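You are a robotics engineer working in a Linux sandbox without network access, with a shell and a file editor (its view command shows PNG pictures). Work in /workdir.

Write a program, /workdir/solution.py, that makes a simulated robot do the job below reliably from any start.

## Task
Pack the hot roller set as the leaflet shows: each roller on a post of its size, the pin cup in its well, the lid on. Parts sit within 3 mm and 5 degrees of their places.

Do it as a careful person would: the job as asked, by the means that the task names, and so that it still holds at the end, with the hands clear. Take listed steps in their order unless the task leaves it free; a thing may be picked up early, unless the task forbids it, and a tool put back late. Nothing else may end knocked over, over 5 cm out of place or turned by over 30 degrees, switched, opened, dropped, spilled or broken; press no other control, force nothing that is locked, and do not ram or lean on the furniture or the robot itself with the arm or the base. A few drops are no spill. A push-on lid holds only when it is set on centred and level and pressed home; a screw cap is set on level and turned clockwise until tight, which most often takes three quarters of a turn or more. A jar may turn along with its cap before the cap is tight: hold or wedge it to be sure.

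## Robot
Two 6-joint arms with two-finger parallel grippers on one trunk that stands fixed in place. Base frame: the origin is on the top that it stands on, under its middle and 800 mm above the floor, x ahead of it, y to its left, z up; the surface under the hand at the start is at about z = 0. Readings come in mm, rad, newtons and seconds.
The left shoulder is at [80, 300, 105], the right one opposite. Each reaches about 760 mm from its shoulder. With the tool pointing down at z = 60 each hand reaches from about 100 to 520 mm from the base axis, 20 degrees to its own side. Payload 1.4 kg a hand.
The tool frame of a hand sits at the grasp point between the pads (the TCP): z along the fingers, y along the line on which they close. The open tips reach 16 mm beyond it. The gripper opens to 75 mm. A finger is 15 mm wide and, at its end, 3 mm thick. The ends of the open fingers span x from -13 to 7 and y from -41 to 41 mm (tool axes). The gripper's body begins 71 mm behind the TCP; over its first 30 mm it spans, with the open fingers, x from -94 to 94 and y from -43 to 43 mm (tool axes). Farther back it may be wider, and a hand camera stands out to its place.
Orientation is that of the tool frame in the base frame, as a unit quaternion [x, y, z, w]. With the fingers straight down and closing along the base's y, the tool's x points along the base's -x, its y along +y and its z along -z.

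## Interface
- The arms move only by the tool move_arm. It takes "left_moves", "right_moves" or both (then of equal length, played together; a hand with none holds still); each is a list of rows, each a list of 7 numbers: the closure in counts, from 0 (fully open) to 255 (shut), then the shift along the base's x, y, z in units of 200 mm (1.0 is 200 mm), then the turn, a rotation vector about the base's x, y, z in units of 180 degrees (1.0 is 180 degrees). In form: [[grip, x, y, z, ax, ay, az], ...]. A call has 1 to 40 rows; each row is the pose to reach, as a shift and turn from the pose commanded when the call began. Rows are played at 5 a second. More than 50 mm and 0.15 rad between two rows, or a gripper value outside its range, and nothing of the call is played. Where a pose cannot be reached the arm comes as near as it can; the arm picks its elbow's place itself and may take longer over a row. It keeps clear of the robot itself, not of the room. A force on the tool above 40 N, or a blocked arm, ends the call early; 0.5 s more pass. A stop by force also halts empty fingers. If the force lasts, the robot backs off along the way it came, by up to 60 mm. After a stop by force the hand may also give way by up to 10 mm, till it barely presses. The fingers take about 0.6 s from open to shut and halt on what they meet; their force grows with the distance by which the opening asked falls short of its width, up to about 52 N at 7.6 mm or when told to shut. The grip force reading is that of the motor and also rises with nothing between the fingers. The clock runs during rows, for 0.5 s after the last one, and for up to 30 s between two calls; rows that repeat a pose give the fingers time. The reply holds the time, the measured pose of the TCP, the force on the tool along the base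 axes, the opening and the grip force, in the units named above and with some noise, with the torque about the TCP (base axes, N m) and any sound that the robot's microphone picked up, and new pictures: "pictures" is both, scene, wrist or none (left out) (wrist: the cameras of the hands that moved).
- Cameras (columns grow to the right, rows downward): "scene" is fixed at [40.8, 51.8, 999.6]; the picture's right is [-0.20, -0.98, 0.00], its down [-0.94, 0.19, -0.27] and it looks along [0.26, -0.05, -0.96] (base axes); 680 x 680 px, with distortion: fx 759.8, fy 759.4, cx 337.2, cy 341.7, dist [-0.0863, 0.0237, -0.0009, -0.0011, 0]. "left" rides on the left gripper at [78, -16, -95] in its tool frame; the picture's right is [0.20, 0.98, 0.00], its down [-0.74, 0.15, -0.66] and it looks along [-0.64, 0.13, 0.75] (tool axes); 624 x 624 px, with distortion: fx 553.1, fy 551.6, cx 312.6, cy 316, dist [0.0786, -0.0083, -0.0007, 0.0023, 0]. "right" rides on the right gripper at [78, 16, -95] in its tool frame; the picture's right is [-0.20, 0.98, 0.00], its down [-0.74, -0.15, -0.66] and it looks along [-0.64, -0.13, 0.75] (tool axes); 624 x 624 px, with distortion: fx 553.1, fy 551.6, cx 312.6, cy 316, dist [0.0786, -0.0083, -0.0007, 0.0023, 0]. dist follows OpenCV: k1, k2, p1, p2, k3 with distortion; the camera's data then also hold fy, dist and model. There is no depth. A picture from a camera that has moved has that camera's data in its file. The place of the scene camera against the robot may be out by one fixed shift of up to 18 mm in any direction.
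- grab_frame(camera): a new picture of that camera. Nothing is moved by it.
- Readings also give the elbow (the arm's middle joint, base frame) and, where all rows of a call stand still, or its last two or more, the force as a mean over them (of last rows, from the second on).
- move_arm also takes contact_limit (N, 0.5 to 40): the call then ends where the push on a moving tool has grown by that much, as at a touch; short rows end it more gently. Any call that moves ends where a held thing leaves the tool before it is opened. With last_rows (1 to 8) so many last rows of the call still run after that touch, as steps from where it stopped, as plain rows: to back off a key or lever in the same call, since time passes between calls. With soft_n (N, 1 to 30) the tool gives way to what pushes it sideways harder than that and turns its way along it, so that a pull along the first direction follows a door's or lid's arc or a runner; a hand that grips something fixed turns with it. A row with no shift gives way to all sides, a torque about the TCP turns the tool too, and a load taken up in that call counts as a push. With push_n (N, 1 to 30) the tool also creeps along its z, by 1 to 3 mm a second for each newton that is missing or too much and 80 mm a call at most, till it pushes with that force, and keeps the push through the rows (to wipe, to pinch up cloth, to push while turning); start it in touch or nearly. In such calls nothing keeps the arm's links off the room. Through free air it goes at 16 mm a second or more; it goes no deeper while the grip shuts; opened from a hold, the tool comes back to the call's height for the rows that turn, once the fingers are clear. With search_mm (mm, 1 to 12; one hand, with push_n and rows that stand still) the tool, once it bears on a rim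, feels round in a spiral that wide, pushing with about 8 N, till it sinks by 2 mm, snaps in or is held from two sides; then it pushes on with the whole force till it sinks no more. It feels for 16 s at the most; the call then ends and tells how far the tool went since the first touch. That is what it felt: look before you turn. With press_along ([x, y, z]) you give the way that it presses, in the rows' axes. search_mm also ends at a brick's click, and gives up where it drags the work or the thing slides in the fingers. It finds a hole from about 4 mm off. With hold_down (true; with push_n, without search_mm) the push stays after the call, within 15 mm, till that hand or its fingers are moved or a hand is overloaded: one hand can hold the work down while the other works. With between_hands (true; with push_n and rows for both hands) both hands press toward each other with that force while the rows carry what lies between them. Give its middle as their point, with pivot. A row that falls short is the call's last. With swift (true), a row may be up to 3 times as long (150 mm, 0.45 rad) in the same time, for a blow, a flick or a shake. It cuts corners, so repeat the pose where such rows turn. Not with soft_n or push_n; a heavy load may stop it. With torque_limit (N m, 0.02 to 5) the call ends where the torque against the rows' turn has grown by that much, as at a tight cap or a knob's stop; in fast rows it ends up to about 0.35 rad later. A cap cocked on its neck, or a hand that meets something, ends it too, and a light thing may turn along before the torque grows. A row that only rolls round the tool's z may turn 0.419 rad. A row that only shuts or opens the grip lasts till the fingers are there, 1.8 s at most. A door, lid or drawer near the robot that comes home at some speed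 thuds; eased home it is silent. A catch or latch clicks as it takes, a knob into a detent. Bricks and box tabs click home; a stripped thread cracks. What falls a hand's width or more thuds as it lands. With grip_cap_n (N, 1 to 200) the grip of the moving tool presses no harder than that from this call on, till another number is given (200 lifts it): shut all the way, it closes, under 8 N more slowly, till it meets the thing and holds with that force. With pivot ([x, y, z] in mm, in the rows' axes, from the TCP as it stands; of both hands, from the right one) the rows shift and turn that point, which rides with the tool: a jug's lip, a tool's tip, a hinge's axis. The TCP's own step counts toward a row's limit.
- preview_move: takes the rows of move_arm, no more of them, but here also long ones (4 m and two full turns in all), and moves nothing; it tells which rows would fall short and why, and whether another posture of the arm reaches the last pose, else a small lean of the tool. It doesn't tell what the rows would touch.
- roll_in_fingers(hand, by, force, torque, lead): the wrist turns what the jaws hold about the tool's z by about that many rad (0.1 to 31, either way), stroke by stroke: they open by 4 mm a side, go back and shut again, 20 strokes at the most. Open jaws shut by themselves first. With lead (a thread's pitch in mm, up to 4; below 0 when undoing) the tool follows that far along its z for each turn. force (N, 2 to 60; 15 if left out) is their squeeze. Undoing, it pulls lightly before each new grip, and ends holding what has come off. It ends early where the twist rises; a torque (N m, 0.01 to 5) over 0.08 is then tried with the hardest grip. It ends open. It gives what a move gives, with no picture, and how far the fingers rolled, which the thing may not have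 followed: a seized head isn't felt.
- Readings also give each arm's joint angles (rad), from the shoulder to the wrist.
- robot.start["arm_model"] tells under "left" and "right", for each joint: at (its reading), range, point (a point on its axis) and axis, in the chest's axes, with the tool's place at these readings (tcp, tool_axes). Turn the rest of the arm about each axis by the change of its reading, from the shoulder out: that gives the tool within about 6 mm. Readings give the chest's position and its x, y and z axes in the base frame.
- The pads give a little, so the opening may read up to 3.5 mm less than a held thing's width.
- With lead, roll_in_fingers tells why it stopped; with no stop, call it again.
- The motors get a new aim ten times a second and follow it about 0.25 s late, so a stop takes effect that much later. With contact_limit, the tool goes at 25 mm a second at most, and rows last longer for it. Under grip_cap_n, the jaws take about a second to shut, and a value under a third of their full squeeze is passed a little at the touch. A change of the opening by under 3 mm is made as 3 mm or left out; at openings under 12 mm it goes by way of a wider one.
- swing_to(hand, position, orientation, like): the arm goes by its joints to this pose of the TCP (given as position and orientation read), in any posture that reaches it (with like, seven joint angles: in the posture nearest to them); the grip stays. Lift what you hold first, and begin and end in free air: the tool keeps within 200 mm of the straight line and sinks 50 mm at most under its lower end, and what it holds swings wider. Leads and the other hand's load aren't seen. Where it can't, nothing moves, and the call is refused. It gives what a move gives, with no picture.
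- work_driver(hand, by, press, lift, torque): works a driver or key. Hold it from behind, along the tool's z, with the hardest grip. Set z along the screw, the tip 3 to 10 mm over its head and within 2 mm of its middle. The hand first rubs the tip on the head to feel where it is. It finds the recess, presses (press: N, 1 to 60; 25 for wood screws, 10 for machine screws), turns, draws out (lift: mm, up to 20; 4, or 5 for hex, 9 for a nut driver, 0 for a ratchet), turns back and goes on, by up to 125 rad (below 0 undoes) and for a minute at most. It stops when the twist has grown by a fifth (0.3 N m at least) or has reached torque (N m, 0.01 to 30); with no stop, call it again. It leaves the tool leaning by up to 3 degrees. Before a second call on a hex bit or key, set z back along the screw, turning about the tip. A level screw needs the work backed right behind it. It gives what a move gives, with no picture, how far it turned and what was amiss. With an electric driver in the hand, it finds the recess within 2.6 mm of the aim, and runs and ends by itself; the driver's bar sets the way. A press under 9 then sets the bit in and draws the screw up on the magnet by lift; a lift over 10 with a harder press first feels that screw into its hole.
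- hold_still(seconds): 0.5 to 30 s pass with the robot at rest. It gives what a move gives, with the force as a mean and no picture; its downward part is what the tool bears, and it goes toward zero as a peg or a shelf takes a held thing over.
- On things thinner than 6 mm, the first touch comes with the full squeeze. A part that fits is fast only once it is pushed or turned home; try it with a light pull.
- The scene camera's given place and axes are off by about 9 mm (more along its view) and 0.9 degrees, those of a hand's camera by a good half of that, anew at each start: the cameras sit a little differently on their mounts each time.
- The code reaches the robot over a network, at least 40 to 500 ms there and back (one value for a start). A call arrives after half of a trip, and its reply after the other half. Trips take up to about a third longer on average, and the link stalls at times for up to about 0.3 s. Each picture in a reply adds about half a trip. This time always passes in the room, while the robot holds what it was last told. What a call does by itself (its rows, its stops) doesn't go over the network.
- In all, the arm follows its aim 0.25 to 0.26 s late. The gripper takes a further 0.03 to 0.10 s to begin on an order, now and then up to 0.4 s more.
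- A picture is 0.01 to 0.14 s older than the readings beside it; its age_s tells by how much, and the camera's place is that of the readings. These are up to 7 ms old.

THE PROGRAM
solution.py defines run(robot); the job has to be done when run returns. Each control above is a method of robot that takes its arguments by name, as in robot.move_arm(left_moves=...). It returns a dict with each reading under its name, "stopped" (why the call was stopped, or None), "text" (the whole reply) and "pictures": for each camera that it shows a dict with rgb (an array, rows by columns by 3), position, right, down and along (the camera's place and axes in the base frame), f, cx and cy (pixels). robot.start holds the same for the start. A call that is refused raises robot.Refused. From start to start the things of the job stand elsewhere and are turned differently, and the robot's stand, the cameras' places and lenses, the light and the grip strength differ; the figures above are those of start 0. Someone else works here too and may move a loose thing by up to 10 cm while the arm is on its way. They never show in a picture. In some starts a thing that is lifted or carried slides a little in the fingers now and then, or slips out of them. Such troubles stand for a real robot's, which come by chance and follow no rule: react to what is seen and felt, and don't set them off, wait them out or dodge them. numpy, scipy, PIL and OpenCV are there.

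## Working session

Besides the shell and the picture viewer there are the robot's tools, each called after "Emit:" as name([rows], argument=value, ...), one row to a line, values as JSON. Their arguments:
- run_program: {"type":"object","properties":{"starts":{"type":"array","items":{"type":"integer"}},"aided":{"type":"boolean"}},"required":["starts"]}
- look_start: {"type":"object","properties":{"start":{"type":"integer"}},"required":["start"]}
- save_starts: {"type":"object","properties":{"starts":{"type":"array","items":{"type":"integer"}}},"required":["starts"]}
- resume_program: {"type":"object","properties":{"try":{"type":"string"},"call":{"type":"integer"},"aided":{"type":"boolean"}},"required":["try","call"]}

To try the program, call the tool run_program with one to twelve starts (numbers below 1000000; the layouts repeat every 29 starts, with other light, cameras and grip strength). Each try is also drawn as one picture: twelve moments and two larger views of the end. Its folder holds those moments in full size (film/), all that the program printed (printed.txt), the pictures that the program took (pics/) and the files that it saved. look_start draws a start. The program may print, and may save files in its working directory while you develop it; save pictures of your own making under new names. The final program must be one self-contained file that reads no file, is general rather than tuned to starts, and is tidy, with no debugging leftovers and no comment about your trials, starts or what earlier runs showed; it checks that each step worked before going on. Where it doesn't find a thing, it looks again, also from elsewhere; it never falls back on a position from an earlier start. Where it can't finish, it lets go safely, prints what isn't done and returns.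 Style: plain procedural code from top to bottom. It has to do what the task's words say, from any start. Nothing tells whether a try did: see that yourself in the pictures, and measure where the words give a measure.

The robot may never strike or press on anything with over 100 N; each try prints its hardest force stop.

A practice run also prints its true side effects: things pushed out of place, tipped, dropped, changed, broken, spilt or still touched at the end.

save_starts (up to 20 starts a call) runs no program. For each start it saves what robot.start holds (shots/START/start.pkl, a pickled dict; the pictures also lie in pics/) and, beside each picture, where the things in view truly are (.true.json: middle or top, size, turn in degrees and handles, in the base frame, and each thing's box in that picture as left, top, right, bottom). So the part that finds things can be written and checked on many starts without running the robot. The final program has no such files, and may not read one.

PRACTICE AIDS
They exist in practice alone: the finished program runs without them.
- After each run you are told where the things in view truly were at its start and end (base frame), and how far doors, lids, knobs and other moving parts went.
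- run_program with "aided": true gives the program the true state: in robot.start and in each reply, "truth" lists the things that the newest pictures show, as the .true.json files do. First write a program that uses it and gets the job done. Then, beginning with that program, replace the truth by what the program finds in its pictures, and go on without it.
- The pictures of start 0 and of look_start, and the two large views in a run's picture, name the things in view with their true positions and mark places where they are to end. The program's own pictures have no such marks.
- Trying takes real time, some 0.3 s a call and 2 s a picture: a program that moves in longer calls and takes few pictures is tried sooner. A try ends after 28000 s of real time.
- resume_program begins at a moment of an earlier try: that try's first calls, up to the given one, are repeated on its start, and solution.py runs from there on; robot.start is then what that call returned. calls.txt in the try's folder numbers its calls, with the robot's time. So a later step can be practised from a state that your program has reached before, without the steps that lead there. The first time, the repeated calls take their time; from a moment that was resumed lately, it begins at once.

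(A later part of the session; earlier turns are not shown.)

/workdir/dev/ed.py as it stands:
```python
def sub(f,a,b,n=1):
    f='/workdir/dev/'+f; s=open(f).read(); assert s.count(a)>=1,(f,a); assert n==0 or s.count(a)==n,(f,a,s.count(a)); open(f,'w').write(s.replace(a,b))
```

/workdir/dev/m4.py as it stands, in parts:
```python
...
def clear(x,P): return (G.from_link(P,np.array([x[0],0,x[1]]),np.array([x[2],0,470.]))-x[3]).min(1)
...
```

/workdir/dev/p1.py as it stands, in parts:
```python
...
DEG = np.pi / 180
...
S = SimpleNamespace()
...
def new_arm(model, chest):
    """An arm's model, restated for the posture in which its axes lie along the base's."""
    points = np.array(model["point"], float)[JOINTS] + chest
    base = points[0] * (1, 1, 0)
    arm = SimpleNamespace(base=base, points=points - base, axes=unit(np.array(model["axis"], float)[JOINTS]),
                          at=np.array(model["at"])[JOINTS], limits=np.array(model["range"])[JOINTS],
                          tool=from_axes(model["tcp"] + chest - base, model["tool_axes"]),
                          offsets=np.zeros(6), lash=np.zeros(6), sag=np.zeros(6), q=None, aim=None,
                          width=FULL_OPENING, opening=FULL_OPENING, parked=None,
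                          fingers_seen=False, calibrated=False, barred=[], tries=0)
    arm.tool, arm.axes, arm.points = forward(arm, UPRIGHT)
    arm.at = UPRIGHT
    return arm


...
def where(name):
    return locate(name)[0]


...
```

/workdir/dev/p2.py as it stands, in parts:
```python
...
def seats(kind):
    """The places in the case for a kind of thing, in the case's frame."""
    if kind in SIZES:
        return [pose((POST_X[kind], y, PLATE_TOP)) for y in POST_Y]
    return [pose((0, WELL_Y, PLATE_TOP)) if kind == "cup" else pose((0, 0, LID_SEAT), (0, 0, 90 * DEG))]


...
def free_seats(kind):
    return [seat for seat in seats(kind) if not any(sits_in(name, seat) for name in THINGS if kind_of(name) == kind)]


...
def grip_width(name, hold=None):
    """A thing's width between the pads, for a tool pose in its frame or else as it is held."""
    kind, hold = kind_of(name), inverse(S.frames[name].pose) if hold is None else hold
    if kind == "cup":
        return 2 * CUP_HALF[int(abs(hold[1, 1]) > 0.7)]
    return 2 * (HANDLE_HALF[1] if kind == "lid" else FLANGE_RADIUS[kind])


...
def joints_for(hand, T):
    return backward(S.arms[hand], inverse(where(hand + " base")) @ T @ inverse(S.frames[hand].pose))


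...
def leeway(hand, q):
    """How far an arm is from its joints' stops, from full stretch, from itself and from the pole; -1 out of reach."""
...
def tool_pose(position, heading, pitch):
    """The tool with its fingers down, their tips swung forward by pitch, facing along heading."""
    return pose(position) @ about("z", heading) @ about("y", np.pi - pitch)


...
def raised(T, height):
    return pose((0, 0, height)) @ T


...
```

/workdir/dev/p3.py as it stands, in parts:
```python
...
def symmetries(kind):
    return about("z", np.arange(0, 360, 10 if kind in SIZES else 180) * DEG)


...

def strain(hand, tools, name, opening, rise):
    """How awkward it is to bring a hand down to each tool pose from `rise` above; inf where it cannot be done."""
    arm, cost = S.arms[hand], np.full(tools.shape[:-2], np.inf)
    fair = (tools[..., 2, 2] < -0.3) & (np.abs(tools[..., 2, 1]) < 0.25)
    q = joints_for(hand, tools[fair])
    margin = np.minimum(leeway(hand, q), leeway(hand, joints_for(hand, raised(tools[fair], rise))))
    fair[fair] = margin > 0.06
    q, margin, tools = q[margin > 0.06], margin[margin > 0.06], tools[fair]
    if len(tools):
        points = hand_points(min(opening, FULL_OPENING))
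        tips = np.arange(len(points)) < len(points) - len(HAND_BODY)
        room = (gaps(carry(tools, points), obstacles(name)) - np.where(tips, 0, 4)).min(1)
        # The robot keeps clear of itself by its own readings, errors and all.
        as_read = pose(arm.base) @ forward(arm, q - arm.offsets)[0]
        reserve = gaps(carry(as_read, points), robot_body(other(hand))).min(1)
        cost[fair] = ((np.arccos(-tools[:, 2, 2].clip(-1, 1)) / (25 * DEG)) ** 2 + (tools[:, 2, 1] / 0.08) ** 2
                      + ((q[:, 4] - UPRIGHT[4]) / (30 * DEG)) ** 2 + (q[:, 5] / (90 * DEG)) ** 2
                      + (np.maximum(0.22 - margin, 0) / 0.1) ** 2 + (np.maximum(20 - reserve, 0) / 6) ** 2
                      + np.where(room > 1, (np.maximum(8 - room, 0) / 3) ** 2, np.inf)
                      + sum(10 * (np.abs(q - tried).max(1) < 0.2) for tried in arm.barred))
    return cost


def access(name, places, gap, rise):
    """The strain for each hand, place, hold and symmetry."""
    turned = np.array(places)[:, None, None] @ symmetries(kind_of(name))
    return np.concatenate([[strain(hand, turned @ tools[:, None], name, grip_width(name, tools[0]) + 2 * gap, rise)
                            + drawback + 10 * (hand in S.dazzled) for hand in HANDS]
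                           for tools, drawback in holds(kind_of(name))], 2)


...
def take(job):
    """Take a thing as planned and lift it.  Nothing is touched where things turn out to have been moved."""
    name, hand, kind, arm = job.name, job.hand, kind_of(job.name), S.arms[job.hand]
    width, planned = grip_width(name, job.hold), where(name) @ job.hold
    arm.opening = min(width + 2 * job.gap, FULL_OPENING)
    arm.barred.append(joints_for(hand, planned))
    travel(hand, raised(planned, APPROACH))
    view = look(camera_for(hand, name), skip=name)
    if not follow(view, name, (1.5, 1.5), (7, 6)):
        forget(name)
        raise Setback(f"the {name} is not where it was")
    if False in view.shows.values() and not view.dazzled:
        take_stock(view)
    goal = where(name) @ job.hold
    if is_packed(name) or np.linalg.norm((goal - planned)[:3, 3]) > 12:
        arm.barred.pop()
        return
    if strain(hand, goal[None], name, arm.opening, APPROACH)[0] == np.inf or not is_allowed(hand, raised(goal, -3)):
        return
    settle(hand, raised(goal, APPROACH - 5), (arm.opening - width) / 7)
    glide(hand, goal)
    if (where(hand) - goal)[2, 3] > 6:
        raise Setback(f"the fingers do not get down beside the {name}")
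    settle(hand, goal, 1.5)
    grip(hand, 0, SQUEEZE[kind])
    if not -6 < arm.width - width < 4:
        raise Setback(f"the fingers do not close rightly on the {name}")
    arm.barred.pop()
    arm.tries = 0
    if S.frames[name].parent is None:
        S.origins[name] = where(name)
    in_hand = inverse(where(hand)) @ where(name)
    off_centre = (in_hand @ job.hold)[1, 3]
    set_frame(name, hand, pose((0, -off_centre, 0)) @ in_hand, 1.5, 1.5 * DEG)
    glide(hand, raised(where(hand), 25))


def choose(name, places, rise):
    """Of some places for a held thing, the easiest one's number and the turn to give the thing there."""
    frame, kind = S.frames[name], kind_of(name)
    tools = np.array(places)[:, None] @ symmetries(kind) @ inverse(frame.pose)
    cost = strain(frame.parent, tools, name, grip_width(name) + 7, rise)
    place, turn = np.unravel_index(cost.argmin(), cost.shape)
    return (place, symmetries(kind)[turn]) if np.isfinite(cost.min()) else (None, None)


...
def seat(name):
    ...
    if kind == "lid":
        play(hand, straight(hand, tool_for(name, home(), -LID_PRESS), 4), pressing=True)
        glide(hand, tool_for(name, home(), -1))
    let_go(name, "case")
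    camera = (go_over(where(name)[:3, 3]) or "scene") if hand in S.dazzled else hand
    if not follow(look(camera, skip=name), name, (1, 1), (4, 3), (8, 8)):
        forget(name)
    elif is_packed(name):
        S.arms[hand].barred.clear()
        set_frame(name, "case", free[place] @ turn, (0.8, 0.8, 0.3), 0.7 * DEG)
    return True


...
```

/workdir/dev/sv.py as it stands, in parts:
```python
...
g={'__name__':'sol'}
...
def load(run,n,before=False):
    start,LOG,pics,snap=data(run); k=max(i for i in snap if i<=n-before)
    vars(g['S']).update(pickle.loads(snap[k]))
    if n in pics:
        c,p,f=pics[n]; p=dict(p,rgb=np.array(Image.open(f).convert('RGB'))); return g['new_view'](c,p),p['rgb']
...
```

```bash
cd /workdir/dev; export OMP_NUM_THREADS=1 OPENBLAS_NUM_THREADS=1; awk -F'[][]' '$2>=252 && $2<=263 || $2>=298 && $2<=335' ../runs/043_start2/trace.txt | grep -v "look " | cut -c1-170; cat > t_lid.py <<'E'
from sv import *
G=g['SimpleNamespace'](**g); S=G.S; DEG=G.DEG
np.set_printoptions(precision=2,suppress=True,linewidth=200)
run='043_start2'
load(run,252)
fin=G.access('lid',[G.where('case')@s for s in G.free_seats('lid')],3.5,45)
tak=G.access('lid',[G.where('lid')],9,40)
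print('pitch',np.arange(-35,36,5)); print('finish',fin[1,0].T-10); print('take',tak[1,0].T-10)
for p in (10,15,20,25,30,35):
    for sym in G.symmetries('lid'):
        T=G.where('case')@G.seats('lid')[0]@sym@G.tool_pose((0,0,100.5),0,p*DEG)
        q=G.joints_for('right',T); q2=G.joints_for('right',G.raised(T,45))
        print(p,np.degrees(q).round(),G.leeway('right',q).round(2),np.degrees(q2).round(),G.leeway('right',q2).round(2))
print(np.degrees(S.arms['right'].limits).T, np.degrees(S.arms['right'].offsets))
E
python3 t_lid.py
```

```text
[252] stock left camera missing  True packed 10
[252] plan lid [ 326.2 -473.7    4.9] right cost 54.4 gap 9 pitch 15 None
[254] travel left [166.1 591.3 180. ] err [ 0.1 -0.4  0.8  0.1 -0.  -0. ] F[-0.4  1.2  0.8] w74.9 t525.8
[255] travel right [ 326.4 -473.4  145.4] err [-1.2 -2.1 -0.9  0.   0.4  0.6] F[ 1.  -0.2  0.8] w37.6 t529.9
[256] follow lid True ld:165/.78/.69/.7 None [ 324.3 -473.2    4.9    0.3    0.2  177.4]
[258]   settle err [ 0.5 -0.3  0.9  1.2  0.9  0.1] sag [ 0.1 -0.1  0.  -0.   0.  -0. ] F[-2.   1.  -1.6] w37.6 t532.4
[259]   glide  [ 324.6 -473.   105.4] err [-0.4  0.4  0.5 -0.3  0.2  0.1] F[ 2.9 -2.4  2.3] w37.6 t534.3
[259]   settle err [-0.4  0.4  0.5  0.3  0.2  0. ] sag [ 0.1 -0.2  0.1 -0.2  0.1 -0. ] F[ 2.9 -2.4  2.3] w37.6 t534.3
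[260] grip (0, 45) F[-0.9  0.1 -0.1] w17.9 t536.3
[261]   glide  [ 324.6 -472.9  131.3] err [-1.4  0.6 -3.9 -0.1  0.5  0.1] F[-3.6  1.3 -4.4] w17.9 t538.1
[261] == take lid None [None, 'lid']
[261] == seat lid False [None, 'lid']
[262] travel right [ 324.6 -473.   131.3] err [-1.4  0.7 -2.2 -0.1  0.5  0.1] F[ 1.5 -2.1 -0.5] w17.9 t539.4
[263] follow lid True ld:99/.63/.38/.7 right [ 25.8  -0.8  98.7 -14.9  -0.2  -0. ]
[298] grip (0, 45) F[-1.1  0.9  0.4] w17.9 t630.6
[299]   glide  [ 323.3 -471.2  132.3] err [-4.4  3.4 -7.2 -0.9  1.6  0.7] F[ 0.2  0.  -1.8] w17.9 t632.3
[299] == take lid None [None, 'lid']
[300] travel right [ 295.2 -157.6  238. ] err [-1.5 -3.8 -4.  -0.5  1.1  0.7] F[ 0.1  0.1 -2.2] w17.9 t638.7
[301] follow lid True ld:172/.71/.59/.5 right [ 59.7   0.7  82.6 -37.3  -0.7   0.4]
[302] travel right [ 302.8 -157.9  188. ] err [-1.5  0.3 -3.2 -0.7  0.9  0.4] F[-0.1  0.6 -2.7] w17.9 t642.0
[303] follow lid True ld:200/.76/.69/.5 right [ 60.9  -0.1  80.8 -37.8  -0.4   0.7]
[304]   glide  [ 302.7 -156.7  155. ] err [-0.5 -2.1 -1.8  0.   0.8  0.2] F[-1.2 -0.7 -2.9] w17.9 t644.9
[305] follow lid True ld:179/.72/.63/.4 right [ 60.9   0.   80.  -39.3  -0.4   1. ]
[313]   settle err [-2.7 -1.  -0.4  0.4  0.5  0.2] sag [ 0.1 -0.4 -0.5 -0.6 -0.9 -0.2] F[-1.6 -0.7 -2.7] w17.7 t655.7
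[314]   DIP [-2.3 -0.2  5.2  0.2  0.6 -0.5] F[3.  0.2 2.9] w17.7 t658.1
[315]   glide  [ 302.8 -158.9  154.3] err [-0.4  1.2 -2.3 -0.4 -0.3  0.4] F[-0.7 -0.4 -3.5] w17.7 t659.3
[316] follow lid True ld:212/.71/.66/.5 right [ 64.5   1.3  76.5 -41.6  -0.9   0.6]
[324]   settle err [-1.5 -1.   0.2  0.3  0.4 -0. ] sag [ 0.1 -0.4 -0.6 -0.7 -1.2 -0.3] F[-0.8  1.2 -2.1] w17.7 t670.0
[325]   DIP [-2.2 -0.8  4.7 -0.   0.5 -0.2] F[ 3.1 -0.4  2.8] w17.7 t672.3
[326]   glide  [ 305.  -158.1  153.8] err [-0.5  0.8 -0.6 -0.1 -0.3  0.2] F[-0.4  1.2 -3. ] w17.7 t673.7
[327] follow lid True ld:185/.71/.61/.5 right [ 67.1   1.4  73.  -43.7  -1.    0.6]
[331]   settle err [ 0.2 -0.3  1.8  0.1  0.4 -0. ] sag [ 0.  -0.4 -0.4 -0.8 -1.4 -0.5] F[-0.9  0.7 -1.6] w17.7 t679.8
[332]   DIP [-5.8 -1.7  4.3  0.   1.5 -0.4] F[ 0.9  0.1 -0.4] w17.7 t682.1
[333]   glide  [ 300.8 -157.2  152.9] err [ 0.4  1.1  0.2 -0.1 -0.8 -0.4] F[ 4.1 -0.2 -0.7] w17.7 t683.5
[334] follow lid True ld:195/.78/.75/.5 right [ 72.6   2.3  68.  -47.9  -1.5   0.4]
pitch [-35 -30 -25 -20 -15 -10  -5   0   5  10  15  20  25  30  35]
finish [[ inf  inf  inf  inf  inf  inf  inf  inf  inf  inf 3.5  2.9  2.78 3.09 3.78]
 [4.47 3.69 3.24 3.16 3.52  inf  inf  inf  inf  inf  inf  inf  inf  inf  inf]]
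take [[  inf   inf   inf   inf   inf   inf   inf   inf   inf   inf   inf   inf   inf   inf   inf]
 [  inf   inf   inf   inf   inf   inf   inf   inf  0.78  0.29  0.53 10.87 11.31 11.85  2.51]]
10 [ 33.   5.  95.  75.  81. -57.] 0.2 [ 33.   6.  83.  85.  81. -57.] 0.02
10 [ 28.   3.  98.  84.  98. 118.] -0.02 [ 28.   4.  86.  94.  98. 118.] -0.14
15 [ 30.   3.  98.  72.  77. -59.] 0.24 [ 30.   4.  86.  83.  77. -59.] 0.06
15 [ 31.   5.  95.  87. 102. 121.] -0.08 [ 31.   7.  83.  98. 102. 121.] -0.2
20 [ 28.   0. 100.  70.  72. -61.] 0.28 [ 28.   2.  88.  81.  72. -61.] 0.1
20 [ 33.   8.  92.  91. 106. 125.] -0.13 [ 33.  10.  80. 101. 106. 125.] -0.26
25 [ 25.  -1. 103.  68.  67. -63.] 0.32 [ 25.  -0.  91.  79.  67. -63.] 0.14
25 [ 36.  11.  89.  94. 110. 128.] -0.19 [ 36.  12.  77. 105. 110. 128.] -0.33
30 [ 22.  -3. 105.  66.  62. -65.] 0.35 [ 22.  -2.  93.  77.  62. -65.] 0.17
30 [ 38.  14.  87.  98. 113. 131.] -0.25 [ 38.  15.  74. 109. 113. 131.] -0.39
35 [ 19.  -4. 107.  65.  57. -67.] 0.38 [ 19.  -3.  96.  75.  57. -67.] 0.2
35 [ 40.  17.  84. 102. 116. 135.] -0.32 [ 40.  19.  72. 113. 116. 135.] -0.47
[[-148.  -88.    2.  -88.    2. -118.]
 [ 173.  118.  175.   88.  178.  118.]] [-0.53 -0.36  0.03 -1.62 -0.61 -1.1 ]
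```

```bash
cd /workdir/dev; python3 - <<'E'
from ed import sub
sub('p3.py','def strain(hand, tools, name, opening, rise):','def strain(hand, tools, name, opening, rise, least_leeway=0.06):')
sub('p3.py','''    fair[fair] = margin > 0.06
    q, margin, tools = q[margin > 0.06], margin[margin > 0.06], tools[fair]
''','''    free = margin > least_leeway
    fair[fair] = free
    q, margin, tools = q[free], margin[free], tools[fair]
''')
sub('p3.py','''                      + sum(10 * (np.abs(q - tried).max(1) < 0.2) for tried in arm.barred))''',
'''                      + sum(10 * (np.abs(tools - T) < (0.2, 0.2, 0.2, 12)).all((1, 2)) for T in arm.tried))''')
sub('p3.py','    arm.barred.append(joints_for(hand, planned))\n','    arm.tried.append(planned)\n')
sub('p3.py','''> 12:
        arm.barred.pop()
''','''> 12:
''')
sub('p3.py','''    arm.barred.pop()
    arm.tries = 0
''','''    arm.tries = 0
''')
sub('p3.py','S.arms[hand].barred.clear()','S.arms[hand].tried.clear()')
sub('p3.py','cost = strain(frame.parent, tools, name, grip_width(name) + 7, rise)','cost = strain(frame.parent, tools, name, grip_width(name) + 7, rise, 0.025)')
sub('p1.py','barred=[], tries=0','tried=[], attempts=0')
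s=open('p3.py').read().replace('arm.tries','arm.attempts'); open('p3.py','w').write(s)
E
grep -n "barred\|\.tries" p?.py hook.py mock.py; export OMP_NUM_THREADS=1 OPENBLAS_NUM_THREADS=1; timeout 560 python3 mock.py -m -d 0.002 30 31 32 33 34 35 36 37 38 39 40 41 42 43 44 45 2>&1 | cut -c1-330
```

```text
30 OK drops 0 hits 0 [] | the large roller 3 is not where it was; The set is packed.; calls 228 pics 62 packed 11 setbacks 1; 
31 OK drops 1 hits 0 [] | left the tool; The set is packed.; calls 238 pics 63 packed 11 setbacks 1; 
33 OK drops 0 hits 0 [] | the fingers do not close rightly on the large roller 3; the large roller 3 is not where it was; The set is packed.; calls 236 pics 63 packed 11 setbacks 2; 
32 OK drops 0 hits 0 [] | the fingers do not close rightly on the large roller 1; the large roller 1 is not where it was; The set is packed.; calls 250 pics 65 packed 11 setbacks 2; 
35 FAIL2 drops 1 hits 0 [] | r hand can get at what is due: large; neither hand can get at what is due: large; neither hand can get at what is due: large; Not done: large roller 3, medium roller 1, medium roller 2, medium roller 3, small roller 1, small roller 2, small roller 3, cup, lid; calls 101 pics 29 packed 2 setbacks 9; 
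34 OK drops 2 hits 0 [] | the large roller 1 is not where it was; left the tool; left the tool; The set is packed.; calls 279 pics 71 packed 11 setbacks 3; 
37 OK drops 0 hits 0 [] | the large roller 3 is not where it was; The set is packed.; calls 234 pics 62 packed 11 setbacks 1; 
36 OK drops 2 hits 1 [('hand', 33, 'medium roller 3')] | left the tool; left the tool; The set is packed.; calls 257 pics 64 packed 11 setbacks 2; 
38 OK drops 0 hits 3 [('hand', 23, 'large roller 2'), ('hand', 23, 'large roller 2'), ('hand', 23, 'large roller 2')] | the fingers do not close rightly on the large roller 2; the large roller 2 is not where it was; The set is packed.; calls 235 pics 61 packed 11 setbacks 2; 
39 OK drops 0 hits 0 [] | the large roller 3 is not where it was; The set is packed.; calls 222 pics 62 packed 11 setbacks 1; 
40 OK drops 0 hits 0 [] | the large roller 3 is not where it was; The set is packed.; calls 227 pics 62 packed 11 setbacks 1; 
41 OK drops 1 hits 0 [] | the fingers do not close rightly on the large roller 2; the large roller 2 is not where it was; left the tool; The set is packed.; calls 245 pics 64 packed 11 setbacks 3; 
42 OK drops 0 hits 0 [] | the fingers do not close rightly on the large roller 1; the large roller 1 is not where it was; The set is packed.; calls 232 pics 62 packed 11 setbacks 2; 
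43 OK drops 0 hits 0 [] | the large roller 3 is not where it was; The set is packed.; calls 228 pics 62 packed 11 setbacks 1; 
44 OK drops 0 hits 0 [] | the fingers do not close rightly on the large roller 1; the large roller 1 is not where it was; The set is packed.; calls 235 pics 63 packed 11 setbacks 2; 
45 FAIL2 drops 1 hits 0 [] | r hand can get at what is due: large; neither hand can get at what is due: large; neither hand can get at what is due: large; Not done: large roller 3, medium roller 1, medium roller 2, medium roller 3, small roller 1, small roller 2, small roller 3, cup, lid; calls 102 pics 31 packed 2 setbacks 7; 
```

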